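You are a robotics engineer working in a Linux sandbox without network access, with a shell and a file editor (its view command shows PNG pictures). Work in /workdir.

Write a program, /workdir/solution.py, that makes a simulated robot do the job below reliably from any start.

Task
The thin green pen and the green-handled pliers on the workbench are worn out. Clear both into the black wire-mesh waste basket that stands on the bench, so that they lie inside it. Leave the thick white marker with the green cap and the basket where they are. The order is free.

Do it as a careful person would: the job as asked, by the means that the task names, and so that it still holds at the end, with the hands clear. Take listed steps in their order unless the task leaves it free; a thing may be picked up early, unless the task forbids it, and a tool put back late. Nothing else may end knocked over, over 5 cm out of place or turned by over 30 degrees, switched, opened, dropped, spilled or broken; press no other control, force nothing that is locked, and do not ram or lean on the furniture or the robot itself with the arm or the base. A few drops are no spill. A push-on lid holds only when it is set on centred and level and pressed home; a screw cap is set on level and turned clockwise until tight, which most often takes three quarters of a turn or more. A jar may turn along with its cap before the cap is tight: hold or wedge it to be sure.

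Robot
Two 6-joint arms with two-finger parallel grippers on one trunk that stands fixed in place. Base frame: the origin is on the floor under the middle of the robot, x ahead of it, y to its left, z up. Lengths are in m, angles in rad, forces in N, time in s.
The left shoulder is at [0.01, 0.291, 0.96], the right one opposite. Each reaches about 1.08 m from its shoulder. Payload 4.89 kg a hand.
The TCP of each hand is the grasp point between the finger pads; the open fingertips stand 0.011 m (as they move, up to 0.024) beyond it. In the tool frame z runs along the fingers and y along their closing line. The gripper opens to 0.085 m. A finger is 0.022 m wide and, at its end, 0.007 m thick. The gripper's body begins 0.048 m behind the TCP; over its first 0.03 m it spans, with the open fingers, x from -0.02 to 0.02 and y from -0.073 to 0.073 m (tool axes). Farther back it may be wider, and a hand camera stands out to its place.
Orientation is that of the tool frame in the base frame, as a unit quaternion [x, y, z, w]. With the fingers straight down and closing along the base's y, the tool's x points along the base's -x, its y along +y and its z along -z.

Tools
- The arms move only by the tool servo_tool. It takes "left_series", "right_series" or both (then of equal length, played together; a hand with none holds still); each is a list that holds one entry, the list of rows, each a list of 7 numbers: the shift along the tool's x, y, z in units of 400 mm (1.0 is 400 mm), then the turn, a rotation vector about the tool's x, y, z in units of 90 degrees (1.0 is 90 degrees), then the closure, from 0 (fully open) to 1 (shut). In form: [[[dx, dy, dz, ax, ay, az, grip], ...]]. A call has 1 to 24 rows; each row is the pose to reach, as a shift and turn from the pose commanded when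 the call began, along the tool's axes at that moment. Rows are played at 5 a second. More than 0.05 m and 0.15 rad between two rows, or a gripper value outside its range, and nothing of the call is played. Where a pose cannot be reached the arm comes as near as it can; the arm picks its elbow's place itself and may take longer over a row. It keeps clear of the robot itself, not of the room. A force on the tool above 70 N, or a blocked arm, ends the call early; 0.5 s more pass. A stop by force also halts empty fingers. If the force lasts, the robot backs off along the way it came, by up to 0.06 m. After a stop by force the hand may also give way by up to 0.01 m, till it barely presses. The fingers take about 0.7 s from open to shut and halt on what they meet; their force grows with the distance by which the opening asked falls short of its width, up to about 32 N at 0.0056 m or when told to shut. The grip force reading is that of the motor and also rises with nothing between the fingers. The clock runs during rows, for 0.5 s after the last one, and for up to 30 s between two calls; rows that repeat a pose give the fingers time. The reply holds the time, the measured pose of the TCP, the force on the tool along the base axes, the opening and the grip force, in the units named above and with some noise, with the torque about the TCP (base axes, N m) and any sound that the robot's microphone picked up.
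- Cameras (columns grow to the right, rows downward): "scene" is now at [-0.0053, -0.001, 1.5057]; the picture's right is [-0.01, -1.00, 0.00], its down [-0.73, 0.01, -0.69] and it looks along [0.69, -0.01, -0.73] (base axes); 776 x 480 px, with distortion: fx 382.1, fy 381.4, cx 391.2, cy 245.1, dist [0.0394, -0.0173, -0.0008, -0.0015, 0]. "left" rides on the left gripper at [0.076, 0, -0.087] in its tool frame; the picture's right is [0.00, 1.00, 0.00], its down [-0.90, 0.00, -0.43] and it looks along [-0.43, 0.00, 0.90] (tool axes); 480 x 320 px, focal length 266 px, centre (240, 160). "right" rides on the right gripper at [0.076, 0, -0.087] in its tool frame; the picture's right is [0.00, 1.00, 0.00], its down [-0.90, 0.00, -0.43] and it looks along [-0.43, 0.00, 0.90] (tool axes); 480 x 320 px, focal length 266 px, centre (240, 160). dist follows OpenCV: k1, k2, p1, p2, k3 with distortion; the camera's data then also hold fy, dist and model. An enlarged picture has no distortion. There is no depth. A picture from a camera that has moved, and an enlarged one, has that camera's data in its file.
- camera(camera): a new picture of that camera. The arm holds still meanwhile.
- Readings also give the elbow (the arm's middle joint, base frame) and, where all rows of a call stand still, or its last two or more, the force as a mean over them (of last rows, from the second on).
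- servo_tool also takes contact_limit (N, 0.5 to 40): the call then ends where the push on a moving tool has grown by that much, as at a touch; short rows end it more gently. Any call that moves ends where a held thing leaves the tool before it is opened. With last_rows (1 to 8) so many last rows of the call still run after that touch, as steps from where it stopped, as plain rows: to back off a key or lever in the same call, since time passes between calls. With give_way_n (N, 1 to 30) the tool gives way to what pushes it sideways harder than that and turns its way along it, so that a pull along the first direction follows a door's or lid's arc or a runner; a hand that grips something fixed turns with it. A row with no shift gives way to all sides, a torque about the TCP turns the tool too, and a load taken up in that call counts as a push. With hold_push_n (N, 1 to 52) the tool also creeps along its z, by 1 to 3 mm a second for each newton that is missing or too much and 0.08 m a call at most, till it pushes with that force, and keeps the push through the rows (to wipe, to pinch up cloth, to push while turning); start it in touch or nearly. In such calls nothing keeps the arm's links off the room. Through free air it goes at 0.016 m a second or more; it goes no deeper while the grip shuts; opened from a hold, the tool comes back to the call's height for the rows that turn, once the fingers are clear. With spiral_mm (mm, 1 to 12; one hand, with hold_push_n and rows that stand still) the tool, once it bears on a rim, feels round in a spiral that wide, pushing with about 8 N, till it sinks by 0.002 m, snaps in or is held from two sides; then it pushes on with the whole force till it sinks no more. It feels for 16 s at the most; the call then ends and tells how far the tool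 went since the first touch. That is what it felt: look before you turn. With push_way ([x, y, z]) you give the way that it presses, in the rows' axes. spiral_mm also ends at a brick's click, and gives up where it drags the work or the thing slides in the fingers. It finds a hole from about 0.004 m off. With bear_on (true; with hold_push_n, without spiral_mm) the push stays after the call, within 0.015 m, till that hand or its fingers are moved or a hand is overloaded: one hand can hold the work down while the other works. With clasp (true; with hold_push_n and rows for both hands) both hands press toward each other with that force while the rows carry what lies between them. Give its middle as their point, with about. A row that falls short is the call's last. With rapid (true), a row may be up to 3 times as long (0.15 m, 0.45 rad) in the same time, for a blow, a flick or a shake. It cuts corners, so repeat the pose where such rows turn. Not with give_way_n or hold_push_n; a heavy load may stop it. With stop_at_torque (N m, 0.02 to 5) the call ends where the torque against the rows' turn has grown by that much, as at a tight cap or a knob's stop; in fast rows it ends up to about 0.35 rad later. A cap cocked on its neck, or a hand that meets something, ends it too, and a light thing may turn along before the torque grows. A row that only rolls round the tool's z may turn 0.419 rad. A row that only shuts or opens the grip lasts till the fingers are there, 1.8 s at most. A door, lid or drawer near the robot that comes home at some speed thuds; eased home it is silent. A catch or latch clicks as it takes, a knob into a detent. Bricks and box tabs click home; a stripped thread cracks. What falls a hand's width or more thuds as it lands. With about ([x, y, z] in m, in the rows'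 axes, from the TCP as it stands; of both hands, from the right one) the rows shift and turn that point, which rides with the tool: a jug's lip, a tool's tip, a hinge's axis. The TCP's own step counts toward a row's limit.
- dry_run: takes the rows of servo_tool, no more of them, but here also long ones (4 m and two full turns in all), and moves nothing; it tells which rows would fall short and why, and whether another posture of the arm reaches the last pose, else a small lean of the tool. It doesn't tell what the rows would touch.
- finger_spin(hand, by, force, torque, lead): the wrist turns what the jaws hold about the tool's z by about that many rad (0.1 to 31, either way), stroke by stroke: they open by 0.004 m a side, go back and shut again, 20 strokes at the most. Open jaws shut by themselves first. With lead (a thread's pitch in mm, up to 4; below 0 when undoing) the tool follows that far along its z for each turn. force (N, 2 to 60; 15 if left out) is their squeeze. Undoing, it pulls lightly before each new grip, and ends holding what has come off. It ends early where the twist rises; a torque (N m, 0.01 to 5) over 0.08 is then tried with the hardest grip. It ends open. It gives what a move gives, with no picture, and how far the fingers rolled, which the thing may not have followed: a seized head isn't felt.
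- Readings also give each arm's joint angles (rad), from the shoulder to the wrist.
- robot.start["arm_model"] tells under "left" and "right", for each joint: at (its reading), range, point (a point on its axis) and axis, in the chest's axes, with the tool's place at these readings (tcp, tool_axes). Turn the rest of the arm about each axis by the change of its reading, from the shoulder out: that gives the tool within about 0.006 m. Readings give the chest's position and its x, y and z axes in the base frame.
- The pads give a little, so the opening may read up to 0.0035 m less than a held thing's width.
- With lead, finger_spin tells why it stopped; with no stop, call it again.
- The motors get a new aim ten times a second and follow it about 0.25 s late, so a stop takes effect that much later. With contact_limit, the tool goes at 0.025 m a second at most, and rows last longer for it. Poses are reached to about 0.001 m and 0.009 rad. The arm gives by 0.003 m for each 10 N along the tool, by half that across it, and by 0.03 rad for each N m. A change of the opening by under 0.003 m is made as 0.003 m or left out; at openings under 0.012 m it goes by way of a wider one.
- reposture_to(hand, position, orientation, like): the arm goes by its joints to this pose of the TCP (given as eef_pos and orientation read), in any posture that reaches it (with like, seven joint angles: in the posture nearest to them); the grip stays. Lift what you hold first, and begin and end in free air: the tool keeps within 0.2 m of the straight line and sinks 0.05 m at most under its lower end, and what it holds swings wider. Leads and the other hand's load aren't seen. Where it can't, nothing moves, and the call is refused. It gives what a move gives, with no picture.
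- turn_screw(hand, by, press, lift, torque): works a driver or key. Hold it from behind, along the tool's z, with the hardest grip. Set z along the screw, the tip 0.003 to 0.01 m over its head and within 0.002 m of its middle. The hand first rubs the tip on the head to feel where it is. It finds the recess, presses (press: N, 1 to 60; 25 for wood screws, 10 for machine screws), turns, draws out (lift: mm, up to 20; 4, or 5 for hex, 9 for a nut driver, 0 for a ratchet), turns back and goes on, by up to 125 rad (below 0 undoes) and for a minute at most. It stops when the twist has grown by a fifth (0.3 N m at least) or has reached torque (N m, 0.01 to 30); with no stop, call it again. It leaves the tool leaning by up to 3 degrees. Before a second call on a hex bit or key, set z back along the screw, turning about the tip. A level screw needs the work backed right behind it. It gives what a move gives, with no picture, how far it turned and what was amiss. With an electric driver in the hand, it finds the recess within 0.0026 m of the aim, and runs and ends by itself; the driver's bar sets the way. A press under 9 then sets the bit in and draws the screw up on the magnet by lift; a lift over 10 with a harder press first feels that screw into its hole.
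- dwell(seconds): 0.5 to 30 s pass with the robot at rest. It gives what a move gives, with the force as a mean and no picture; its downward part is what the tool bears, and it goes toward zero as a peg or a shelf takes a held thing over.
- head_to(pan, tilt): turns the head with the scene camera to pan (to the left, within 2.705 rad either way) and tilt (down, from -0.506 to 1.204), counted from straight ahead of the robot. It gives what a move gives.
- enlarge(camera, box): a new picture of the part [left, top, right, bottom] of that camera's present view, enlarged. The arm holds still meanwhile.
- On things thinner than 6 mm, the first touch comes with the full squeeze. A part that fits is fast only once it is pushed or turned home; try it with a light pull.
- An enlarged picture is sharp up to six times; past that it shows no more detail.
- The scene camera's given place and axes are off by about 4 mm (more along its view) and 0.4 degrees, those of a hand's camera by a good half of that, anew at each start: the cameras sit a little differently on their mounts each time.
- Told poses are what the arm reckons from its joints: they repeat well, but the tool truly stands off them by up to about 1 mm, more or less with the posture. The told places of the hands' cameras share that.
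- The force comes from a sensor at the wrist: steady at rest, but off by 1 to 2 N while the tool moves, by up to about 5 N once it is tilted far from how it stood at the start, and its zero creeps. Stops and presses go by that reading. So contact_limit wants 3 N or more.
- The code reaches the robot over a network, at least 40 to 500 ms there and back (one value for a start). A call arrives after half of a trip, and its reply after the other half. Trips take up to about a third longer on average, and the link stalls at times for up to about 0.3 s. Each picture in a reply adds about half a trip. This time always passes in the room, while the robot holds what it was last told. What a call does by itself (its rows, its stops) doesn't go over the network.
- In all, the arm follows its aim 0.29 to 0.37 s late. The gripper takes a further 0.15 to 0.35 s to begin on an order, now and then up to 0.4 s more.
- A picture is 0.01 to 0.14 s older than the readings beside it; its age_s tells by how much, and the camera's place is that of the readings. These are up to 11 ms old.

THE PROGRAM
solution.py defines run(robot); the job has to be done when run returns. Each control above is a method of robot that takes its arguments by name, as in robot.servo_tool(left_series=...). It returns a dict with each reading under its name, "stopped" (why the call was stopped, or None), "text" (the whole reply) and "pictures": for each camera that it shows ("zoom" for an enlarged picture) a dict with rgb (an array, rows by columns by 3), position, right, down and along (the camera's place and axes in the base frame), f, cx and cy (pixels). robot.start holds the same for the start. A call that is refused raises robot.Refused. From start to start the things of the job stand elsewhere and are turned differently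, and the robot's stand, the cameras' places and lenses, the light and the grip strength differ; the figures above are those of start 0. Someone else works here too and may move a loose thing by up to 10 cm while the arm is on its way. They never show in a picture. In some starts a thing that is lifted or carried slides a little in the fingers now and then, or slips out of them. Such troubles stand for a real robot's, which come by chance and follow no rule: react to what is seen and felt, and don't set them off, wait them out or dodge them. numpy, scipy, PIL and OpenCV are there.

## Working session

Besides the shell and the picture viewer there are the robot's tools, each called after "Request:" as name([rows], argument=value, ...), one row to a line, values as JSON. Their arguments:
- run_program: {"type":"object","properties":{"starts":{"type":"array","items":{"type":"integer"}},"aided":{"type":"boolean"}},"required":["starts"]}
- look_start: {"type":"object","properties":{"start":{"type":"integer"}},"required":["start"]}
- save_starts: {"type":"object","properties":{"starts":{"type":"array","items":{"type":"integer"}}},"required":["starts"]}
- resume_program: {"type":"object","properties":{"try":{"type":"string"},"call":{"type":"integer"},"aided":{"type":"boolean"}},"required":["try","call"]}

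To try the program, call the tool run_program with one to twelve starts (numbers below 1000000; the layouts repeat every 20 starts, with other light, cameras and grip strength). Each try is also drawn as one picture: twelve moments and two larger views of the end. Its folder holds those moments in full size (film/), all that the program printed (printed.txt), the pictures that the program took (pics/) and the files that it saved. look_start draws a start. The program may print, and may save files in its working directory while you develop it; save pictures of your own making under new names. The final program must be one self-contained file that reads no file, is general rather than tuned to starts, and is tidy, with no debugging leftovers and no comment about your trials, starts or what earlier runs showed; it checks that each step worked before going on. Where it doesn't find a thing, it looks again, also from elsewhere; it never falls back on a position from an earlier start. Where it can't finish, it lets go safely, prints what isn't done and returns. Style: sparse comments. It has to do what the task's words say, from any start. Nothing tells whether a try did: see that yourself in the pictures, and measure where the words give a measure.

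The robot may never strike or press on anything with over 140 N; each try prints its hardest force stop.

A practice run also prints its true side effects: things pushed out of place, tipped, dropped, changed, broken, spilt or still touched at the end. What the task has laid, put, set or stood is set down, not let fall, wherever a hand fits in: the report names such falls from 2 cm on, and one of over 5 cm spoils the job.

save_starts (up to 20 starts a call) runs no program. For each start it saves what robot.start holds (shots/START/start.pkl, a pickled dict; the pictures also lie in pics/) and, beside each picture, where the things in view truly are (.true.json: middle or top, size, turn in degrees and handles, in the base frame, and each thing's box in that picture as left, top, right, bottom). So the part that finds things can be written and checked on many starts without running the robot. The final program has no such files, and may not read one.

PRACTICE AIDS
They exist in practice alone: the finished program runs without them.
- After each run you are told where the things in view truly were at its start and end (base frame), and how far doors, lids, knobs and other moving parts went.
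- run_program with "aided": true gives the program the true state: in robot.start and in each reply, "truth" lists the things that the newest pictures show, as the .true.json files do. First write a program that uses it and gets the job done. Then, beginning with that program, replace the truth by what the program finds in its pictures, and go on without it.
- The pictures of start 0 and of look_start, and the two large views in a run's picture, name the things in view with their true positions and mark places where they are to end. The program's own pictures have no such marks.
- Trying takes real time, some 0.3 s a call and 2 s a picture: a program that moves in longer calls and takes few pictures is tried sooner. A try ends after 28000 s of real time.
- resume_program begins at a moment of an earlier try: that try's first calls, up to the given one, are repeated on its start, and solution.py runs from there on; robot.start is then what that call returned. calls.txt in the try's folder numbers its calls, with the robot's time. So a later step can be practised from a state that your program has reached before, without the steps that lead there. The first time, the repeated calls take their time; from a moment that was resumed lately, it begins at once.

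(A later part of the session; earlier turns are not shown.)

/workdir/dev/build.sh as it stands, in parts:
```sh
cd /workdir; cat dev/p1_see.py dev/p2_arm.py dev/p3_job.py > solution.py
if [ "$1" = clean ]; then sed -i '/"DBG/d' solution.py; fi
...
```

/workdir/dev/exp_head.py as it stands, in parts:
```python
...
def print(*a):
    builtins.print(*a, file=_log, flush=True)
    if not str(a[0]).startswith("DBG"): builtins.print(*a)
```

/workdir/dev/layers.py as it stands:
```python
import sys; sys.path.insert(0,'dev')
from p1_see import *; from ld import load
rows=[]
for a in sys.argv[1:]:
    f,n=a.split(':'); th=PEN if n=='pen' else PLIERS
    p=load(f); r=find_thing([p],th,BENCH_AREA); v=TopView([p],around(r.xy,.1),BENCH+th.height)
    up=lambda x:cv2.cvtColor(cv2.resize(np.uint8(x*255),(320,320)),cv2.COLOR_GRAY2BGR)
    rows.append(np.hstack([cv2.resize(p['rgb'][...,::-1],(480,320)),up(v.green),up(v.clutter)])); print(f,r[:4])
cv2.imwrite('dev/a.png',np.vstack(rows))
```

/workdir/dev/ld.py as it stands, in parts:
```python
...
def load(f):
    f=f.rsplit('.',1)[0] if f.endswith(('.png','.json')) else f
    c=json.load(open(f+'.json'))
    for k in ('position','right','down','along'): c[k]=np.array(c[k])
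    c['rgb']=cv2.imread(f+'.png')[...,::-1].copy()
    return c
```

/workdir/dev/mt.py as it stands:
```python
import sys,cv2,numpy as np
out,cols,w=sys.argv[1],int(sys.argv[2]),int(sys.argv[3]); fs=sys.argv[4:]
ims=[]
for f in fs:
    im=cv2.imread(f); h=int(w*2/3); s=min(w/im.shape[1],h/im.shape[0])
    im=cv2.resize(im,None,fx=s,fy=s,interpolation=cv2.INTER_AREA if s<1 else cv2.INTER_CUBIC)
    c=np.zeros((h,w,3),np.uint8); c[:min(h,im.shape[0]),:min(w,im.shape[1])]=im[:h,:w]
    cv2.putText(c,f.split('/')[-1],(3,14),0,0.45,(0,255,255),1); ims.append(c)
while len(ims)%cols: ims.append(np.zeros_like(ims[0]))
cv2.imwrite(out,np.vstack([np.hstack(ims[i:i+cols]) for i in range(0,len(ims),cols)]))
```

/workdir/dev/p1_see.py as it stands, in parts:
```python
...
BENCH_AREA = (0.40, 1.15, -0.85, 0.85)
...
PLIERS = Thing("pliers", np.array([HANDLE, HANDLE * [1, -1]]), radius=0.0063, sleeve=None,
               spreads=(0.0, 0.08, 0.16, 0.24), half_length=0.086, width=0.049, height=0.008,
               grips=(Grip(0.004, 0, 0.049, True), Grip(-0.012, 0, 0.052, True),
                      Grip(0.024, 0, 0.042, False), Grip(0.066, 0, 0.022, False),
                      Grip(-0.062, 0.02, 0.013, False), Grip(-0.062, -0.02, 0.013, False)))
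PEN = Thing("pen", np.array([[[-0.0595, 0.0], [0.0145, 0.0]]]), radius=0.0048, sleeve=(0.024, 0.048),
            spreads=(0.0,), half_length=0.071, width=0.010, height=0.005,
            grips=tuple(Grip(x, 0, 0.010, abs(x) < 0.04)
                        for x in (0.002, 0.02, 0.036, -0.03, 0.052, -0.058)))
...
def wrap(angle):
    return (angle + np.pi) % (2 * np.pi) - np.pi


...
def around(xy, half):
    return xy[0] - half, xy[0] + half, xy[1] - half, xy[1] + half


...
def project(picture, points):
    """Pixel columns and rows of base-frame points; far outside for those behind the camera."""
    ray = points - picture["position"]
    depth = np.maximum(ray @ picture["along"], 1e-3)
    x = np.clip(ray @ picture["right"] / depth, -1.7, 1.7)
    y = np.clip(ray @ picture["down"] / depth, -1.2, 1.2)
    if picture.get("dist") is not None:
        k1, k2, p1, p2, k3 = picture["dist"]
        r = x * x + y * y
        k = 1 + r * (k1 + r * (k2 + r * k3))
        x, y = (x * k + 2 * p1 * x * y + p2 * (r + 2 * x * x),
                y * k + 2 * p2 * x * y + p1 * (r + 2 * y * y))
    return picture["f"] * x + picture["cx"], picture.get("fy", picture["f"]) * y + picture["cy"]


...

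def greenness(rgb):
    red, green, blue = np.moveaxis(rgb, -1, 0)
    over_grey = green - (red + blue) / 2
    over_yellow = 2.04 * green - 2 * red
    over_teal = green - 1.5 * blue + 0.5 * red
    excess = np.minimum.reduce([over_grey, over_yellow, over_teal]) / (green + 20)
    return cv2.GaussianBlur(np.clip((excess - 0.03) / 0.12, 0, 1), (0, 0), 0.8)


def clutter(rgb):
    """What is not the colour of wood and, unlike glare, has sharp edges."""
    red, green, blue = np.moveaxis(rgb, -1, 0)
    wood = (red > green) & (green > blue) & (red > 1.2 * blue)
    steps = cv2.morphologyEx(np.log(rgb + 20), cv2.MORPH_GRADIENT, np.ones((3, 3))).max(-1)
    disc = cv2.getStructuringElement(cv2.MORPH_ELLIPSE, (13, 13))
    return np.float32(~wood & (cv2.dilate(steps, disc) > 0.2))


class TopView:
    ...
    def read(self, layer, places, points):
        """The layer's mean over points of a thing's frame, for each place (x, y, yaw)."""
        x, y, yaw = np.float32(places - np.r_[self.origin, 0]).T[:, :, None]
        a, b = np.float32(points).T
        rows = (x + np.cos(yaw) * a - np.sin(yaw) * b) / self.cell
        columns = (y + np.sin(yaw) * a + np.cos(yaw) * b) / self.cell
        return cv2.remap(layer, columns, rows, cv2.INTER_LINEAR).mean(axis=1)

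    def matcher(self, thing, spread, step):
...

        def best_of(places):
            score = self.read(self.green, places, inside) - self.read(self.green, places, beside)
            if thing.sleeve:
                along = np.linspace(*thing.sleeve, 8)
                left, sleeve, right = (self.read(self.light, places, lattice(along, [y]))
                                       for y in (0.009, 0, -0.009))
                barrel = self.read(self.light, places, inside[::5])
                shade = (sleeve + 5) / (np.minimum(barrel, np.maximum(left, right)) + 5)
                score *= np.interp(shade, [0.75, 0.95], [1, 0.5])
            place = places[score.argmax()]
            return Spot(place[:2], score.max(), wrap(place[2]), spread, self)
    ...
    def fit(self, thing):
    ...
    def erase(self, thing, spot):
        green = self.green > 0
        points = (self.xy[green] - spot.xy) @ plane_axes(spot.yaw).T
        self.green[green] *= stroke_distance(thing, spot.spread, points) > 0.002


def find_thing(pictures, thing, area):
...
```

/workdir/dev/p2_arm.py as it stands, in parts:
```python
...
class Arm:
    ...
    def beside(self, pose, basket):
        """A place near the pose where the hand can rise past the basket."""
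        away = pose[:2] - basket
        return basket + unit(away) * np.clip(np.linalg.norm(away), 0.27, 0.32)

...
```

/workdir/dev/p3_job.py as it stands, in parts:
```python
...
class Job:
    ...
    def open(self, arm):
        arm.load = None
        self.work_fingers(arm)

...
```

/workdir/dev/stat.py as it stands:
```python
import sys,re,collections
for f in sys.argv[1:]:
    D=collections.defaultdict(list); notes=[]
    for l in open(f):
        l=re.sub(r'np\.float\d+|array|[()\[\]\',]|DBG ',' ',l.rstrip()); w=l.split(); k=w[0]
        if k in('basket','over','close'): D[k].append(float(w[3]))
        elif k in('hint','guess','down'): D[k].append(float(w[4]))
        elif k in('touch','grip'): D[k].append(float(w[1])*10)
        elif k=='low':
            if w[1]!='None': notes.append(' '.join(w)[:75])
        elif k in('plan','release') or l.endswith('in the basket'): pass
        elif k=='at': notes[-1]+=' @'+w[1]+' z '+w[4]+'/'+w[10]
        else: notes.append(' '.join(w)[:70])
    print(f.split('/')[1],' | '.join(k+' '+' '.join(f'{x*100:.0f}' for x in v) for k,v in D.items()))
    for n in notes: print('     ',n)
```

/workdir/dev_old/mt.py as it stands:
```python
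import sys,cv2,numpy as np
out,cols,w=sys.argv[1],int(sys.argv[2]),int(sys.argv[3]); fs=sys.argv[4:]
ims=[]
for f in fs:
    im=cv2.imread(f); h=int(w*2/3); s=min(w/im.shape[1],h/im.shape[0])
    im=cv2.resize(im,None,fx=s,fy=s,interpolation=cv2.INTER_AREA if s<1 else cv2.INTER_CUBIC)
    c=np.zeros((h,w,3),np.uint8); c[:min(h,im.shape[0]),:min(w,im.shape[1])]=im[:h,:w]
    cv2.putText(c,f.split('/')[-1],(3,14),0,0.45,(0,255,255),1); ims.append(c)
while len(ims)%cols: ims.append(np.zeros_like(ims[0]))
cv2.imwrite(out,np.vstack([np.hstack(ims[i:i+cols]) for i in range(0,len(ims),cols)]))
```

Request:
run_program(starts=[23,5,6,7,8,9,10,11,12,13,14,15])

```text
start 23: the program ran to its end; ended at 164 s after 70 calls; force stops 0; side effects: none; picture: runs/010_start23/film.png
truly, at the start (base frame, m): pen middle [0.618, -0.416, 0.785], turned 90.0 degrees; waste paper basket middle [0.72, -0.05, 0.925], turned -90.0 degrees; pliers middle [0.643, 0.447, 0.788], turned 69.0 degrees
truly, at the end (base frame, m): pen middle [0.692, -0.064, 0.788], turned -179.0 degrees; waste paper basket middle [0.72, -0.05, 0.925], turned -90.0 degrees; pliers middle [0.712, -0.039, 0.792], turned 1.0 degrees
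truly, parts that move: kitchen scale tare button slides from 0 (shut) to 2 (open) mm: -0 at the start, -0 to -0 on the way, -0 at the end; sprung holder jaw slides from 0 (shut) to 10 (open) mm: -0.2 at the start, -0.2 to -0.2 on the way, -0.2 at the end; top drawer unit drawer slides from 0 (shut) to 328 (open) mm: 0 at the start, 0 to 0 on the way, 0 at the end; small carton flap turns from 0 (shut) to 88 (open) degrees: 0 at the start, 0 to 0 on the way, 0 at the end; brass wool slides from 0 (shut) to 8 (open) mm: -0 at the start, -0 to -0 on the way, -0 at the end; tester lid turns from 0 (shut) to 95 (open) degrees: -0 at the start, -0 to -0 on the way, -0 at the end; voltage dial turns from 0 (shut) to 270 (open) degrees: 0 at the start, 0 to 0 on the way, 0 at the end; tester pressure plate slides from 0 (shut) to 12 (open) mm: -0 at the start, -0 to -0 on the way, -0 at the end
pen: in the basket
pliers: in the basket

start 5: the program ran to its end; ended at 445 s after 202 calls; force stops 0; side effects: none; picture: runs/010_start5/film.png
truly, at the start (base frame, m): pen middle [0.593, -0.304, 0.785], turned 105.0 degrees; waste paper basket middle [0.67, -0.05, 0.925], turned -90.0 degrees; pliers middle [0.582, 0.362, 0.788], turned -66.0 degrees
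truly, at the end (base frame, m): pen middle [0.643, -0.079, 0.788], turned 174.0 degrees; waste paper basket middle [0.67, -0.05, 0.925], turned -90.0 degrees; pliers middle [0.664, -0.036, 0.792], turned -26.0 degrees; marker pen middle [0.66, -0.48, 0.789], turned -10.0 degrees
truly, parts that move: sprung holder jaw slides from 0 (shut) to 10 (open) mm: -0.2 at the start, -0.2 to -0.2 on the way, -0.2 at the end; small carton flap turns from 0 (shut) to 88 (open) degrees: 0 at the start, 0 to 0 on the way, 0 at the end; top drawer unit drawer slides from 0 (shut) to 328 (open) mm: 0 at the start, 0 to 0 on the way, 0 at the end; brass wool slides from 0 (shut) to 8 (open) mm: -0 at the start, -0 to -0 on the way, -0 at the end; test button slides from 0 (shut) to 2 (open) mm: -0 at the start, -0 to -0 on the way, -0 at the end; tester lid turns from 0 (shut) to 95 (open) degrees: -0 at the start, -0 to -0 on the way, -0 at the end; flash button slides from 0 (shut) to 2 (open) mm: -0 at the start, -0 to -0 on the way, -0 at the end; tester pressure plate slides from 0 (shut) to 12 (open) mm: -0 at the start, -0 to -0 on the way, -0 at the end
Setback: stopped in row 6 (right hand): the held thing left the tool; the commanded pose is now the measured one
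Setback: stopped in row 9 (left hand): the held thing left the tool; the commanded pose is now the measured one
Setback: stopped in row 4 (left hand): the held thing left the tool; the commanded pose is now the measured one
Setback: stopped in row 6 (left hand): the held thing left the tool; the commanded pose is now the measured one
Setback: stopped in row 11 (left hand): the held thing left the tool; the commanded pose is now the measured one
pen: in the basket
pliers: in the basket

start 6: the program ran to its end; ended at 148 s after 77 calls; force stops 0; side effects: none; picture: runs/010_start6/film.png
truly, at the start (base frame, m): pen middle [0.589, -0.205, 0.785], turned 43.0 degrees; waste paper basket middle [0.67, 0.0, 0.925], turned -90.0 degrees; pliers middle [0.661, 0.298, 0.788], turned 52.0 degrees
truly, at the end (base frame, m): pen middle [0.678, -0.066, 0.789], turned 1.0 degrees; waste paper basket middle [0.67, 0.0, 0.925], turned -90.0 degrees; pliers middle [0.658, -0.011, 0.792], turned -2.0 degrees; marker pen middle [0.66, -0.43, 0.789], turned -10.0 degrees
truly, parts that move: sprung holder jaw slides from 0 (shut) to 10 (open) mm: -0.2 at the start, -0.2 to -0.2 on the way, -0.2 at the end; small carton flap turns from 0 (shut) to 88 (open) degrees: 0 at the start, 0 to 0 on the way, 0 at the end; top drawer unit drawer slides from 0 (shut) to 328 (open) mm: 0 at the start, 0 to 0 on the way, 0 at the end; brass wool slides from 0 (shut) to 8 (open) mm: -0 at the start, -0 to -0 on the way, -0 at the end; flash button slides from 0 (shut) to 2 (open) mm: -0 at the start, -0 to -0 on the way, -0 at the end; test button slides from 0 (shut) to 2 (open) mm: -0 at the start, -0 to -0 on the way, -0 at the end; tester lid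 turns from 0 (shut) to 95 (open) degrees: -0 at the start, -0 to -0 on the way, -0 at the end; tester pressure plate slides from 0 (shut) to 12 (open) mm: -0 at the start, -0 to -0 on the way, -0 at the end
Setback: stopped in row 12 (right hand): the held thing left the tool; the commanded pose is now the measured one
pen: in the basket
pliers: in the basket

start 7: the program ran to its end; ended at 186 s after 85 calls; force stops 0; side effects: none; picture: runs/010_start7/film.png
truly, at the start (base frame, m): pen middle [0.804, -0.324, 0.785], turned -4.0 degrees; waste paper basket middle [0.74, 0.037, 0.925], turned -88.0 degrees; pliers middle [0.738, 0.456, 0.788], turned -164.0 degrees
truly, at the end (base frame, m): pen middle [0.719, 0.006, 0.79], turned 2.0 degrees; waste paper basket middle [0.739, 0.037, 0.925], turned -88.0 degrees; pliers middle [0.724, 0.051, 0.792], turned -178.0 degrees
truly, parts that move: sprung holder jaw slides from 0 (shut) to 10 (open) mm: -0.2 at the start, -0.2 to -0.2 on the way, -0.2 at the end; brass wool slides from 0 (shut) to 8 (open) mm: -0 at the start, -0 to -0 on the way, -0 at the end; top drawer unit drawer slides from 0 (shut) to 328 (open) mm: 0 at the start, 0 to 0 on the way, 0 at the end; small carton flap turns from 0 (shut) to 88 (open) degrees: 0 at the start, 0 to 0 on the way, 0 at the end; test button slides from 0 (shut) to 2 (open) mm: -0 at the start, -0 to -0 on the way, -0 at the end; tester lid turns from 0 (shut) to 95 (open) degrees: -0 at the start, -0 to -0 on the way, -0 at the end; tester pressure plate slides from 0 (shut) to 12 (open) mm: -0 at the start, -0 to -0 on the way, -0 at the end; voltage dial turns from 0 (shut) to 270 (open) degrees: 0 at the start, 0 to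 0 on the way, 0 at the end
Setback: the place of the pen has changed
pen: in the basket
pliers: in the basket

start 8: the program ran to its end; ended at 212 s after 112 calls; force stops 0; side effects: none; picture: runs/010_start8/film.png
truly, at the start (base frame, m): pen middle [0.633, -0.218, 0.785], turned -95.0 degrees; waste paper basket middle [0.67, 0.0, 0.925], turned -90.0 degrees; pliers middle [0.685, 0.268, 0.788], turned -168.0 degrees
truly, at the end (base frame, m): pen middle [0.661, -0.027, 0.788], turned -180.0 degrees; waste paper basket middle [0.669, 0.0, 0.925], turned -90.0 degrees; pliers middle [0.654, 0.017, 0.792], turned -179.0 degrees; marker pen middle [0.66, -0.43, 0.789], turned -10.0 degrees
truly, parts that move: sprung holder jaw slides from 0 (shut) to 10 (open) mm: -0.2 at the start, -0.2 to -0.2 on the way, -0.2 at the end; small carton flap turns from 0 (shut) to 88 (open) degrees: 0 at the start, 0 to 0 on the way, 0 at the end; top drawer unit drawer slides from 0 (shut) to 328 (open) mm: 0 at the start, 0 to 0 on the way, 0 at the end; brass wool slides from 0 (shut) to 8 (open) mm: -0 at the start, -0 to -0 on the way, -0 at the end; flash button slides from 0 (shut) to 2 (open) mm: -0 at the start, -0 to -0 on the way, -0 at the end; test button slides from 0 (shut) to 2 (open) mm: -0 at the start, -0 to -0 on the way, -0 at the end; tester lid turns from 0 (shut) to 95 (open) degrees: -0 at the start, -0 to -0 on the way, -0 at the end; tester pressure plate slides from 0 (shut) to 12 (open) mm: -0 at the start, -0 to -0 on the way, -0 at the end
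Setback: lost sight of the pliers
Setback: stopped in row 6 (left hand): the held thing left the tool; the commanded pose is now the measured one
pen: in the basket
pliers: in the basket

start 9: the program ran to its end; ended at 168 s after 85 calls; force stops 0; side effects: none; picture: runs/010_start9/film.png
truly, at the start (base frame, m): pen middle [0.712, -0.224, 0.785], turned -86.0 degrees; waste paper basket middle [0.67, 0.0, 0.925], turned -90.0 degrees; pliers middle [0.645, 0.462, 0.788], turned -153.0 degrees
truly, at the end (base frame, m): pen middle [0.653, -0.028, 0.79], turned 179.0 degrees; waste paper basket middle [0.67, 0.0, 0.925], turned -90.0 degrees; pliers middle [0.654, 0.014, 0.792], turned -178.0 degrees; marker pen middle [0.66, -0.43, 0.789], turned -10.0 degrees
truly, parts that move: sprung holder jaw slides from 0 (shut) to 10 (open) mm: -0.2 at the start, -0.2 to -0.2 on the way, -0.2 at the end; small carton flap turns from 0 (shut) to 88 (open) degrees: 0 at the start, 0 to 0 on the way, 0 at the end; brass wool slides from 0 (shut) to 8 (open) mm: -0 at the start, -0 to -0 on the way, -0 at the end; tester lid turns from 0 (shut) to 95 (open) degrees: -0 at the start, -0 to -0 on the way, -0 at the end; test button slides from 0 (shut) to 2 (open) mm: -0 at the start, -0 to -0 on the way, -0 at the end; tester pressure plate slides from 0 (shut) to 12 (open) mm: -0 at the start, -0 to -0 on the way, -0 at the end; voltage dial turns from 0 (shut) to 270 (open) degrees: 0 at the start, 0 to 0 on the way, 0 at the end
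Setback: lost sight of the pen
pen: in the basket
pliers: in the basket

start 10: the program ran to its end; ended at 386 s after 171 calls; force stops 0; side effects: none; picture: runs/010_start10/film.png
truly, at the start (base frame, m): pen middle [0.862, -0.338, 0.785], turned -167.0 degrees; waste paper basket middle [0.72, 0.05, 0.925], turned -90.0 degrees; pliers middle [0.679, 0.256, 0.788], turned -177.0 degrees
truly, at the end (base frame, m): pen middle [0.705, 0.018, 0.79], turned 167.0 degrees; waste paper basket middle [0.72, 0.05, 0.925], turned -90.0 degrees; pliers middle [0.703, 0.059, 0.792], turned -178.0 degrees
truly, parts that move: sprung holder jaw slides from 0 (shut) to 10 (open) mm: -0.2 at the start, -0.2 to -0.2 on the way, -0.2 at the end; brass wool slides from 0 (shut) to 8 (open) mm: -0 at the start, -0 to -0 on the way, -0 at the end; enrol button slides from 0 (shut) to 2 (open) mm: -0 at the start, -0 to -0 on the way, -0 at the end; small carton flap turns from 0 (shut) to 88 (open) degrees: 0 at the start, 0 to 0 on the way, 0 at the end; flash button slides from 0 (shut) to 2 (open) mm: -0 at the start, -0 to -0 on the way, -0 at the end; test button slides from 0 (shut) to 2 (open) mm: -0 at the start, -0 to -0 on the way, -0 at the end; tester lid turns from 0 (shut) to 95 (open) degrees: -0 at the start, -0 to -0 on the way, -0 at the end; voltage dial turns from 0 (shut) to 270 (open) degrees: 0 at the start, 0 to 0 on the way, 0 at the end
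Setback: lost sight of the pen
Setback: lost sight of the pen
Setback: lost sight of the pen
Setback: lost sight of the pen
Setback: lost sight of the pen
Setback: stopped in row 6 (left hand): the held thing left the tool; the commanded pose is now the measured one
pen: in the basket
pliers: in the basket

start 11: the program ran to its end; ended at 185 s after 95 calls; force stops 0; side effects: none; picture: runs/010_start11/film.png
truly, at the start (base frame, m): pen middle [0.599, -0.291, 0.785], turned 14.0 degrees; waste paper basket middle [0.67, -0.05, 0.925], turned -90.0 degrees; pliers middle [0.758, 0.427, 0.788], turned -75.0 degrees
truly, at the end (base frame, m): pen middle [0.646, -0.08, 0.789], turned 2.0 degrees; waste paper basket middle [0.67, -0.05, 0.925], turned -90.0 degrees; pliers middle [0.662, -0.038, 0.792], turned 1.0 degrees; marker pen middle [0.66, -0.48, 0.789], turned -10.0 degrees
truly, parts that move: sprung holder jaw slides from 0 (shut) to 10 (open) mm: -0.2 at the start, -0.2 to -0.2 on the way, -0.2 at the end; small carton flap turns from 0 (shut) to 88 (open) degrees: 0 at the start, 0 to 0 on the way, 0 at the end; brass wool slides from 0 (shut) to 8 (open) mm: -0 at the start, -0 to -0 on the way, -0 at the end; top drawer unit drawer slides from 0 (shut) to 328 (open) mm: 0 at the start, 0 to 0 on the way, 0 at the end; tester lid turns from 0 (shut) to 95 (open) degrees: -0 at the start, -0 to -0 on the way, -0 at the end; tester pressure plate slides from 0 (shut) to 12 (open) mm: -0 at the start, -0 to -0 on the way, -0 at the end; voltage dial turns from 0 (shut) to 270 (open) degrees: 0 at the start, 0 to 0 on the way, 0 at the end; test button slides from 0 (shut) to 2 (open) mm: -0 at the start, -0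 to -0 on the way, -0 at the end
Setback: stopped in row 9 (left hand): the held thing left the tool; the commanded pose is now the measured one
pen: in the basket
pliers: in the basket

start 12: the program ran to its end; ended at 164 s after 70 calls; force stops 0; side effects: none; picture: runs/010_start12/film.png
truly, at the start (base frame, m): pen middle [0.667, -0.199, 0.785], turned 51.0 degrees; waste paper basket middle [0.72, 0.05, 0.925], turned -90.0 degrees; pliers middle [0.722, 0.383, 0.788], turned 144.0 degrees
truly, at the end (base frame, m): pen middle [0.699, 0.02, 0.789], turned 0.0 degrees; waste paper basket middle [0.72, 0.05, 0.925], turned -90.0 degrees; pliers middle [0.704, 0.063, 0.792], turned -179.0 degrees
truly, parts that move: sprung holder jaw slides from 0 (shut) to 10 (open) mm: -0.2 at the start, -0.2 to -0.2 on the way, -0.2 at the end; small carton flap turns from 0 (shut) to 88 (open) degrees: 0 at the start, 0 to 0 on the way, 0 at the end; top drawer unit drawer slides from 0 (shut) to 328 (open) mm: 0 at the start, 0 to 0 on the way, 0 at the end; brass wool slides from 0 (shut) to 8 (open) mm: -0 at the start, -0 to -0 on the way, -0 at the end; test button slides from 0 (shut) to 2 (open) mm: -0 at the start, -0 to -0 on the way, -0 at the end; flash button slides from 0 (shut) to 2 (open) mm: -0 at the start, -0 to -0 on the way, -0 at the end; tester lid turns from 0 (shut) to 95 (open) degrees: -0 at the start, -0 to -0 on the way, -0 at the end; tester pressure plate slides from 0 (shut) to 12 (open) mm: -0 at the start, -0 to -0 on the way, -0 at the end
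pen: in the basket
pliers: in the basket

start 13: the program ran to its end; ended at 169 s after 85 calls; force stops 0; side effects: none; picture: runs/010_start13/film.png
truly, at the start (base frame, m): pen middle [0.82, -0.228, 0.785], turned 136.0 degrees; waste paper basket middle [0.77, 0.0, 0.925], turned -90.0 degrees; pliers middle [0.789, 0.46, 0.788], turned 2.0 degrees
truly, at the end (base frame, m): pen middle [0.745, -0.028, 0.788], turned -179.0 degrees; waste paper basket middle [0.77, 0.0, 0.925], turned -90.0 degrees; pliers middle [0.766, 0.001, 0.792], turned 1.0 degrees
truly, parts that move: sprung holder jaw slides from 0 (shut) to 10 (open) mm: -0.2 at the start, -0.2 to -0.2 on the way, -0.2 at the end; small carton flap turns from 0 (shut) to 88 (open) degrees: 0 at the start, 0 to 0 on the way, 0 at the end; brass wool slides from 0 (shut) to 8 (open) mm: -0 at the start, -0 to -0 on the way, -0 at the end; top drawer unit drawer slides from 0 (shut) to 328 (open) mm: 0 at the start, 0 to 0 on the way, 0 at the end; tester lid turns from 0 (shut) to 95 (open) degrees: -0 at the start, -0 to -0 on the way, -0 at the end; test button slides from 0 (shut) to 2 (open) mm: -0 at the start, -0 to -0 on the way, -0 at the end; tester pressure plate slides from 0 (shut) to 12 (open) mm: -0 at the start, -0 to -0 on the way, -0 at the end; voltage dial turns from 0 (shut) to 270 (open) degrees: 0 at the start, 0 to 0 on the way, 0 at the end
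Setback: the place of the pen has changed
pen: in the basket
pliers: in the basket

start 14: the program ran to its end; ended at 287 s after 140 calls; force stops 0; side effects: none; picture: runs/010_start14/film.png
truly, at the start (base frame, m): pen middle [0.913, -0.388, 0.785], turned -153.0 degrees; waste paper basket middle [0.72, 0.0, 0.925], turned -90.0 degrees; pliers middle [0.791, 0.426, 0.788], turned 104.0 degrees
truly, at the end (base frame, m): pen middle [0.706, -0.028, 0.788], turned -179.0 degrees; waste paper basket middle [0.72, 0.0, 0.925], turned -90.0 degrees; pliers middle [0.704, 0.014, 0.792], turned -178.0 degrees
truly, parts that move: brass wool slides from 0 (shut) to 8 (open) mm: -0 at the start, -0 to -0 on the way, -0 at the end; sprung holder jaw slides from 0 (shut) to 10 (open) mm: -0.2 at the start, -0.2 to -0.2 on the way, -0.2 at the end; enrol button slides from 0 (shut) to 2 (open) mm: -0 at the start, -0 to -0 on the way, -0 at the end; top drawer unit drawer slides from 0 (shut) to 328 (open) mm: 0 at the start, 0 to 0 on the way, 0 at the end; small carton flap turns from 0 (shut) to 88 (open) degrees: 0 at the start, 0 to 0 on the way, 0 at the end; test button slides from 0 (shut) to 2 (open) mm: -0 at the start, -0 to -0 on the way, -0 at the end; tester lid turns from 0 (shut) to 95 (open) degrees: -0 at the start, -0 to -0 on the way, -0 at the end; tester pressure plate slides from 0 (shut) to 12 (open) mm: -0 at the start, -0 to -0 on the way, -0 at the end
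Setback: the place of the pen has changed
Setback: lost sight of the pen
Setback: lost sight of the pen
Setback: stopped in row 6 (left hand): the held thing left the tool; the commanded pose is now the measured one
pen: in the basket
pliers: in the basket

start 15: the program ran to its end; ended at 218 s after 104 calls; force stops 0; side effects: none; picture: runs/010_start15/film.png
truly, at the start (base frame, m): pen middle [0.725, -0.18, 0.785], turned 81.0 degrees; waste paper basket middle [0.72, 0.05, 0.925], turned -90.0 degrees; pliers middle [0.684, 0.509, 0.788], turned -3.0 degrees
truly, at the end (base frame, m): pen middle [0.698, 0.022, 0.789], turned -2.0 degrees; waste paper basket middle [0.72, 0.05, 0.925], turned -90.0 degrees; pliers middle [0.72, 0.051, 0.792], turned -2.0 degrees
truly, parts that move: tester lid turns from 0 (shut) to 95 (open) degrees: -0 at the start, -0 to -0 on the way, -0 at the end; sealer arm turns from -28 (shut) to 0 (open) degrees: -28 at the start, -28 to -28 on the way, -28 at the end; flash button slides from 0 (shut) to 2 (open) mm: -0 at the start, -0 to -0 on the way, -0 at the end; sprung holder jaw slides from 0 (shut) to 10 (open) mm: -0.2 at the start, -0.2 to -0.2 on the way, -0.2 at the end; small carton flap turns from 0 (shut) to 88 (open) degrees: 0 at the start, 0 to 0 on the way, 0 at the end; brass wool slides from 0 (shut) to 8 (open) mm: -0 at the start, -0 to -0 on the way, -0 at the end; test button slides from 0 (shut) to 2 (open) mm: -0 at the start, -0 to -0 on the way, -0 at the end; voltage dial turns from 0 (shut) to 270 (open) degrees: 0 at the start, 0 to 0 on the way, 0 at the end
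Setback: the place of the pen has changed
pen: in the basket
pliers: in the basket
```

```bash
cd /workdir && python3 dev/stat.py runs/010_*/dbg.txt
```

```text
010_start10 basket 78 | hint 82 82 81 82 82 82 90 90 | over 82 72 73 72 72 73 69 97 97 87 | guess 90 90 90 89 90 90 87 91 91 71 | down 86 86 86 86 86 86 91 90 | close 86 31 87 31 87 31 86 30 86 31 86 29 24 88 74 65 86 77 69 | touch -1 -0 0 | grip 10 49 50
      Setback: lost sight of the pen @40.4 z 1.195/0.828
      Setback: lost sight of the pen @75.3 z 1.195/0.827
      Setback: lost sight of the pen @109.8 z 1.195/0.827
      Setback: lost sight of the pen @144.0 z 1.195/0.828
      Setback: lost sight of the pen @177.7 z 1.195/0.828
      Setback: stopped in row 6 left hand : the held thing left the tool; th @298.9 z 0.857/1.194
010_start11 basket 88 | hint 85 59 61 | over 94 83 94 94 55 | guess 90 83 88 89 79 | down 85 90 90 | close 90 86 84 87 86 86 88 88 87 | touch -0 -0 -0 | grip 10 50 50
      Setback: stopped in row 9 left hand : the held thing left the tool; th @111.0 z 0.857/1.194
010_start12 basket 79 | hint 83 67 | over 72 70 96 72 | guess 91 80 90 69 | down 90 89 | close 90 89 90 90 88 88 | touch -0 0 | grip 10 51
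010_start13 basket 82 | hint 89 89 79 | over 81 75 69 75 54 | guess 86 89 82 86 64 | down 70 66 89 | close 88 63 85 84 86 90 93 92 | touch -0 -1 | grip 10 49
      Setback: the place of the pen has changed @33.3 z 1.195/0.83
010_start14 basket 82 | hint 76 76 76 76 48 48 | over 85 82 82 82 77 84 83 65 | guess 91 91 91 91 84 86 86 64 | down 88 88 88 88 90 90 | close 88 85 88 42 88 44 87 40 33 88 79 75 87 81 77 | touch -0 -0 0 | grip 10 50 50
      Setback: the place of the pen has changed @35.2 z 1.195/0.827
      Setback: lost sight of the pen @66.1 z 1.195/0.827
      Setback: lost sight of the pen @95.8 z 1.195/0.828
      Setback: stopped in row 6 left hand : the held thing left the tool; th @205.8 z 0.857/1.196
010_start15 basket 79 | hint 62 71 85 | over 95 78 73 91 53 | guess 56 56 39 54 41 33 90 91 76 83 68 | down 46 50 43 43 44 36 85 87 89 | close 88 88 89 83 81 83 79 74 | touch -1 0 | grip 10 50
      Setback: the place of the pen has changed @82.1 z 1.195/0.828
010_start23 basket 89 | hint 74 85 | over 91 81 81 59 | guess 89 78 89 65 | down 90 89 | close 87 85 85 88 89 90 | touch -1 -0 | grip 10 49
010_start5 basket 89 | hint 81 84 67 86 85 84 85 | over 87 89 82 96 95 95 94 94 69 | guess 89 89 83 89 89 88 89 82 78 | down 89 89 90 91 90 90 89 | close 80 80 82 81 81 83 89 87 85 90 92 89 91 93 90 90 90 90 90 90 90 86 82 75 | touch -0 -0 -0 0 0 -0 -0 | grip 10 10 50 47 49 50 53
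      Setback: stopped in row 6 right hand : the held thing left the tool; t @53.0 z 1.195/0.86
      Setback: stopped in row 9 left hand : the held thing left the tool; th @187.9 z 1.112/1.196
      Setback: stopped in row 4 left hand : the held thing left the tool; th @242.9 z 0.85/1.196
      Setback: stopped in row 6 left hand : the held thing left the tool; th @299.0 z 0.86/1.196
      Setback: stopped in row 11 left hand : the held thing left the tool; t @356.4 z 1.162/1.196
010_start6 basket 92 | hint 79 51 86 | over 94 79 91 94 60 | guess 89 66 90 77 | down 90 70 91 | close 91 90 90 89 90 90 | touch -1 2 | grip 10 50
      Setback: stopped in row 12 right hand : the held thing left the tool;  @54.4 z 1.195/0.938
010_start7 basket 82 | hint 84 87 88 | over 76 75 67 91 66 | guess 90 89 78 85 61 | down 88 90 89 | close 88 89 89 86 82 88 75 66 | touch -1 0 | grip 10 50
      Setback: the place of the pen has changed @35.5 z 1.196/0.828
010_start8 basket 86 | hint 78 80 80 82 | over 84 77 104 102 103 86 | guess 87 83 83 81 84 74 | down 82 84 85 84 | close 83 77 67 73 41 27 74 41 33 72 42 34 | touch -0 -0 -0 -0 | grip 10 50 50
      Setback: lost sight of the pliers @105.0 z 0.802/1.197
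      Setback: stopped in row 6 left hand : the held thing left the tool; th @141.4 z 0.857/1.197
010_start9 basket 83 | hint 76 82 78 | over 96 93 84 102 75 | guess 89 72 62 88 68 | down 83 73 90 | close 87 48 81 64 53 84 64 52 | touch -0 0 | grip 10 50
      Setback: lost sight of the pen @32.2 z 1.195/0.828
```

```bash
cd /workdir && n(){ ls runs/$1/pics/*$2.png | sed -n "$3p"; }; python3 dev/mt.py dev/a.png 3 480 $(n 010_start10 right 4) $(n 010_start10 right 5) $(n 010_start14 right 9) $(n 010_start8 left 4) $(n 010_start8 left 5) $(n 010_start8 left 6) $(n 010_start15 right 3) $(n 010_start15 zoom 4) $(n 010_start9 left 6) $(n 010_start9 right 10) $(n 010_start13 zoom 4) $(n 010_start13 right 5)
```

```text
(no output)
```

View /workdir/dev/a.png

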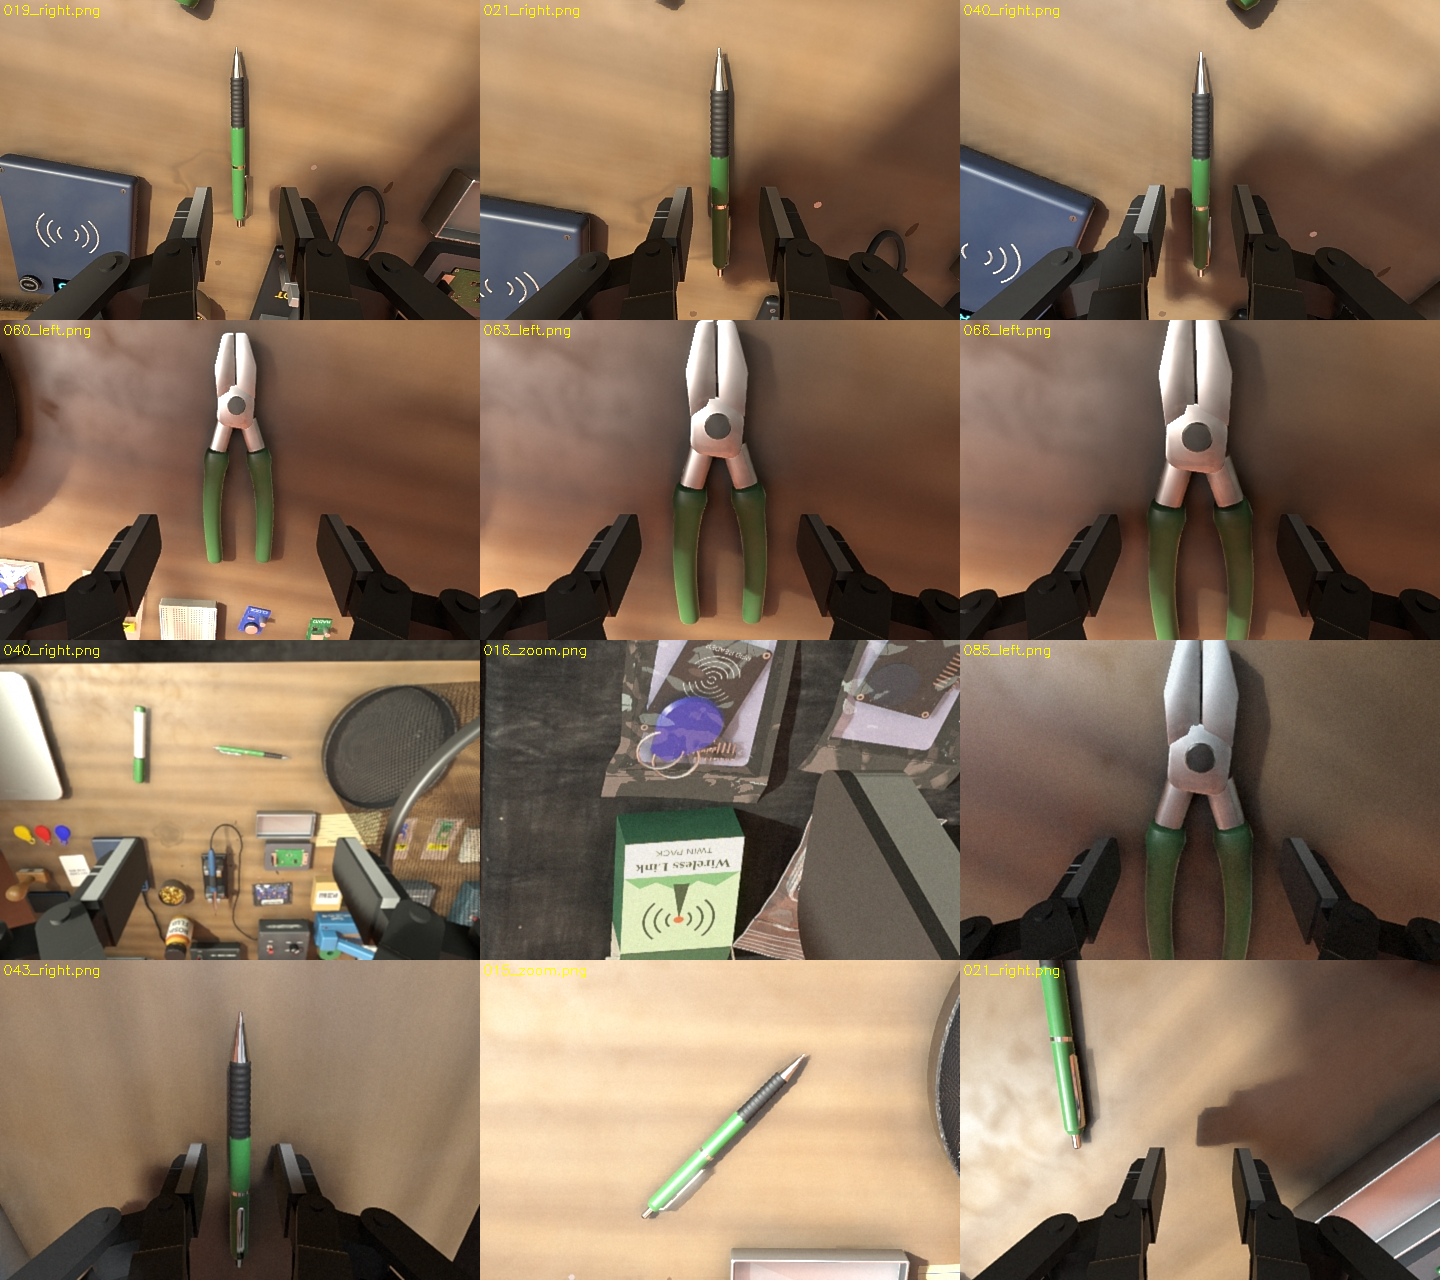

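```bash
cd /workdir && cat > dev/ds.py <<'E'
import sys,re,glob,pickle; sys.path.insert(0,'dev')
import numpy as np
def events(d):
    pics=sorted(glob.glob(d+'/pics/*.png')); pics=[p for p in pics if '/000_' not in p]
    L=[re.sub(r'np\.float\d+|array|[()\[\]\',]|DBG ',' ',l).split() for l in open(d+'/dbg.txt')]
    i=0; E=[]; name=None
    for w in L:
        k=w[0]
        if k not in('basket','over','hint','guess','close','down'): continue
        if k in('hint','guess','down'): name=w.pop(1)
        v=[float(x) for x in w[1:]]
        if k=='down': E.append(dict(k=k,name=name,v=v,pics=last)); continue
        last=[pics[i]]; i+=1
        while i<len(pics) and 'zoom' in pics[i]: last.append(pics[i]); i+=1
        E.append(dict(k=k,name=name,v=v,pics=last[:1] if k=='guess' else last))
    for e in E: e['truth']=[x['v'] for x in E if x['name']==e['name'] and x['k'] in('down','guess') and x['v'][2]>0.6]
    return E
E
cat > dev/ev.py <<'E'
import sys,glob,collections; sys.path.insert(0,'dev')
from ds import *; from ld import load
from p1_see import *
from multiprocessing import Pool
cv2.setNumThreads(1)
def job(e):
    th=PEN if e['name']=='pen' else PLIERS; ps=[load(p) for p in e['pics']]
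    area=BENCH_AREA if e['k'] in('hint','guess') else around(e['v'],.16)
    r=find_thing(ps,th,area); t=0
    if any(np.linalg.norm(r.xy-v[:2])<(.04 if e['k']=='hint' else .012) and abs(wrap(r.yaw-v[3]))<.15 for v in e['truth']):
        t=r.score; r.view.erase(th,r); r=r.view.fit(th)
    return e['k'],e['name'],t,r.score,e['pics'][0][5:].replace('/pics','').replace('start',''),e['v'][2],r.xy.round(2)
E=[]
for d in sys.argv[1:]:
    seen=set()
    for e in events(d):
        key=(e['k'],e['name'],tuple(np.round(np.array(e['v'][:2])*20)),round(load(e['pics'][0])['position'][2]*70))
        if e['k'] in('hint','guess','down','close') and key not in seen: seen.add(key); E.append(e)
with Pool(2) as P: R=P.map(job,E,1)
G=collections.defaultdict(list)
for r in R: G[r[:2]].append(r[2:])
for k in sorted(G):
    g=G[k]; T=sorted([x for x in g if x[0]>0],key=lambda x:x[0]); F=sorted(g,key=lambda x:-x[1])
    print(k,len(g),'median %.2f'%np.median([x[0] for x in T]))
    print('   low ',*[f'{x[0]:.2f} {x[2]}' for x in T[:4]])
    print('   miss',*[f'{x[2]}({x[3]:.2f})' for x in g if x[0]==0])
    print('   false',*[f'{x[1]:.2f} {x[2]}{x[4]}' for x in F[:3]])
E
python3 - <<'E'
s=open('dev/p1_see.py').read()
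a=s.index("def greenness"); b=s.index("def clutter")
s=s[:a]+'''def greenness(rgb):
    """From 0 to 1, much the same in warm shade as in white light."""
    red, green, blue = np.moveaxis(np.log(rgb + 10), -1, 0)
    over_wood = 1.5 * green - red - 0.5 * blue
    over_teal = green - 1.4 * blue + 0.4 * red
    over_yellow = (rgb[..., 1] - rgb[..., 0]) / 70 + 25 / (rgb[..., 1] + 20)
    excess = np.minimum.reduce([over_wood, 1.5 * over_teal, over_yellow])
    return cv2.GaussianBlur(np.clip((excess - 0.07) / 0.15, 0, 1), (0, 0), 0.8)


'''+s[b:]
a=s.index("        def best_of(places):\n            score = self.read(self.green"); b=s.index("            if thing.sleeve:")
s=s[:a]+'''        flanks = [beside[beside[:, 1] * side > 0] for side in (-1, 1)] if thing.sleeve else [beside]

        def best_of(places):
            score = self.read(self.green, places, inside)
            score -= np.max([self.read(self.green, places, flank) for flank in flanks], axis=0)
'''+s[b:]
s=s.replace("0.009)]\n\n        flanks","0.009)]\n        flanks")
open('dev/p1_see.py','w').write(s)
E
time python3 dev/ev.py runs/009_* runs/010_*
```

```text
('close', 'pen') 57 median 0.87
   low  0.52 010_10/117_right.png 0.55 010_14/081_right.png 0.59 010_9/043_right.png 0.61 010_13/021_right.png
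   miss 010_8/018_right.png(0.83) 010_9/021_right.png(0.48)
   false 0.85 010_8/018_right.png[ 0.64 -0.17] 0.48 010_9/021_right.png[ 0.66 -0.21] 0.36 009_4/024_scene.png[ 0.73 -0.43]
('close', 'pliers') 64 median 0.89
   low  0.65 010_8/088_left.png 0.65 010_8/066_left.png 0.75 010_8/084_left.png 0.75 010_14/121_left.png
   miss 009_1/048_scene.png(0.89) 009_2/048_scene.png(0.75) 009_2/064_scene.png(0.76)
   false 0.79 009_2/048_scene.png[0.65 0.41] 0.56 009_1/048_scene.png[0.78 0.44] 0.52 009_2/064_scene.png[0.65 0.42]
('down', 'pen') 28 median 0.87
   low  0.63 010_13/033_right.png 0.68 010_13/014_right.png 0.70 010_6/052_right.png 0.73 010_9/033_right.png
   miss 009_1/007_scene.png(0.85) 009_2/007_scene.png(0.68) 010_15/015_left.png(0.46) 010_15/019_left.png(0.50) 010_15/023_left.png(0.43) 010_15/027_left.png(0.43) 010_15/031_left.png(0.44)
   false 0.87 009_2/007_scene.png[ 0.64 -0.2 ] 0.55 009_1/007_scene.png[ 0.76 -0.18] 0.46 010_15/015_left.png[1.15 0.77]
('down', 'pliers') 20 median 0.89
   low  0.79 009_4/060_right.png 0.88 010_7/076_left.png 0.88 009_2/060_left.png 0.88 010_8/056_left.png
   miss 009_1/047_scene.png(0.86) 009_2/047_scene.png(0.88) 009_3/098_right.png(0.84)
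   false 0.66 009_2/047_scene.png[0.65 0.41] 0.47 009_1/047_scene.png[0.72 0.46] 0.13 009_4/060_right.png[0.88 0.19]
('guess', 'pen') 43 median 0.86
   low  0.56 010_15/019_left.png 0.64 010_9/063_right.png 0.65 010_6/052_right.png 0.71 010_9/033_right.png
   miss 009_1/007_scene.png(0.88) 009_1/032_right.png(0.83) 009_2/007_scene.png(0.74) 009_2/032_right.png(0.85) 010_15/015_left.png(0.56) 010_15/023_left.png(0.39) 010_15/027_left.png(0.54) 010_15/031_left.png(0.41)
   false 0.75 009_2/007_scene.png[ 0.64 -0.2 ] 0.68 009_1/032_right.png[0.97 0.1 ] 0.54 010_15/015_left.png[1.14 0.77]
('guess', 'pliers') 35 median 0.84
   low  0.61 010_7/105_left.png 0.64 010_14/167_left.png 0.64 010_13/105_left.png 0.66 010_23/088_left.png
   miss 009_1/047_scene.png(0.89) 009_2/047_scene.png(0.84) 009_3/098_right.png(0.81)
   false 0.66 009_2/047_scene.png[0.65 0.41] 0.47 009_1/047_scene.png[0.72 0.46] 0.44 010_12/088_left.png[0.65 0.04]
('hint', 'pen') 24 median 0.78
   low  0.40 009_4/019_right.png 0.52 010_6/044_scene.png 0.54 009_1/006_scene.png 0.68 010_15/051_scene.png
   miss 010_15/006_scene.png(0.62)
   false 0.64 010_15/006_scene.png[1.15 0.73] 0.64 010_15/051_scene.png[1.15 0.73] 0.62 010_9/025_scene.png[1.14 0.69]
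('hint', 'pliers') 20 median 0.82
   low  0.47 010_14/104_scene.png 0.62 010_5/079_scene.png 0.63 010_12/050_scene.png 0.71 009_2/043_right.png
   miss 009_1/043_right.png(0.63) 009_3/088_right.png(0.86) 010_11/048_scene.png(0.59) 010_11/079_scene.png(0.61)
   false 0.76 010_14/104_scene.png[0.78 0.43] 0.59 010_11/079_scene.png[0.69 0.41] 0.57 009_1/043_right.png[0.71 0.46]
real	4m44.902s
user	9m4.821s
sys	0m9.207s
```

```bash
cd /workdir && sed -i 's/return cv2.remap(layer, columns, rows, cv2.INTER_LINEAR).mean(axis=1)/return cv2.remap(layer, columns, rows, cv2.INTER_LINEAR, None, cv2.BORDER_REPLICATE).mean(axis=1)/' dev/p1_see.py && python3 dev/layers.py runs/010_start10/pics/117_right:pen runs/010_start9/pics/043_right:pen runs/010_start13/pics/034_zoom:pen runs/010_start8/pics/066_left:pl && python3 - <<'E'
import cv2
for f,x,ys in (('010_start10/pics/117_right',240,range(180,310,12)),('010_start9/pics/043_right',235,range(180,300,12)),('010_start8/pics/066_left',275,range(195,320,14))):
    im=cv2.blur(cv2.imread(f'/workdir/runs/{f}.png')[...,::-1],(3,3)); print(f,[im[y,x].tolist() for y in ys]); print('   side',[im[y,x+(18 if x<250 else -35)].tolist() for y in ys])
im=cv2.imread(f'/workdir/runs/010_start13/pics/015_zoom.png')[...,::-1]; h,w=im.shape[:2]; print(im[int(h*235/320),int(w*170/480):int(w*200/480):4].tolist())
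E
```

```text
runs/010_start10/pics/117_right (array([ 0.86184183, -0.33640708]), np.float32(0.52132165), np.float64(-2.9660597283903605), np.float64(0.0))
runs/010_start9/pics/043_right (array([ 0.659539  , -0.22191438]), np.float32(0.585483), np.float64(-1.638062789394613), np.float64(0.0))
runs/010_start13/pics/034_zoom (array([ 0.7190901, -0.2300901]), np.float32(0.65996444), np.float64(2.356194490192345), np.float64(0.0))
runs/010_start8/pics/066_left (array([0.68710841, 0.26091064]), np.float32(0.65192604), np.float64(-2.946793265790644), np.float64(0.0105))
010_start10/pics/117_right [[48, 47, 28], [58, 65, 32], [63, 64, 32], [67, 64, 32], [71, 66, 34], [74, 66, 35], [72, 62, 34], [72, 61, 33], [73, 62, 34], [74, 63, 35], [141, 107, 68]]
   side [[56, 41, 30], [51, 36, 27], [48, 31, 21], [51, 28, 17], [53, 29, 18], [54, 32, 22], [58, 35, 25], [66, 41, 29], [71, 45, 32], [80, 54, 39], [189, 143, 94]]
010_start9/pics/043_right [[70, 122, 75], [67, 135, 75], [59, 122, 66], [54, 102, 55], [52, 81, 45], [41, 51, 27], [40, 40, 22], [47, 42, 20], [48, 44, 23], [45, 46, 28]]
   side [[114, 97, 75], [91, 76, 60], [82, 70, 57], [68, 58, 48], [38, 32, 26], [34, 27, 22], [35, 27, 22], [39, 30, 25], [39, 31, 25], [48, 36, 31]]
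010_start8/pics/066_left [[46, 47, 28], [61, 49, 27], [63, 53, 29], [65, 54, 30], [68, 59, 34], [67, 59, 35], [67, 60, 37], [72, 75, 45], [106, 133, 79]]
   side [[57, 31, 21], [68, 40, 27], [71, 44, 34], [82, 54, 41], [94, 61, 46], [95, 60, 45], [115, 81, 61], [131, 93, 68], [146, 102, 73]]
[[205, 184, 154], [167, 229, 148], [182, 249, 181], [253, 255, 251], [186, 243, 184], [161, 221, 153], [162, 172, 147], [255, 249, 238]]
```

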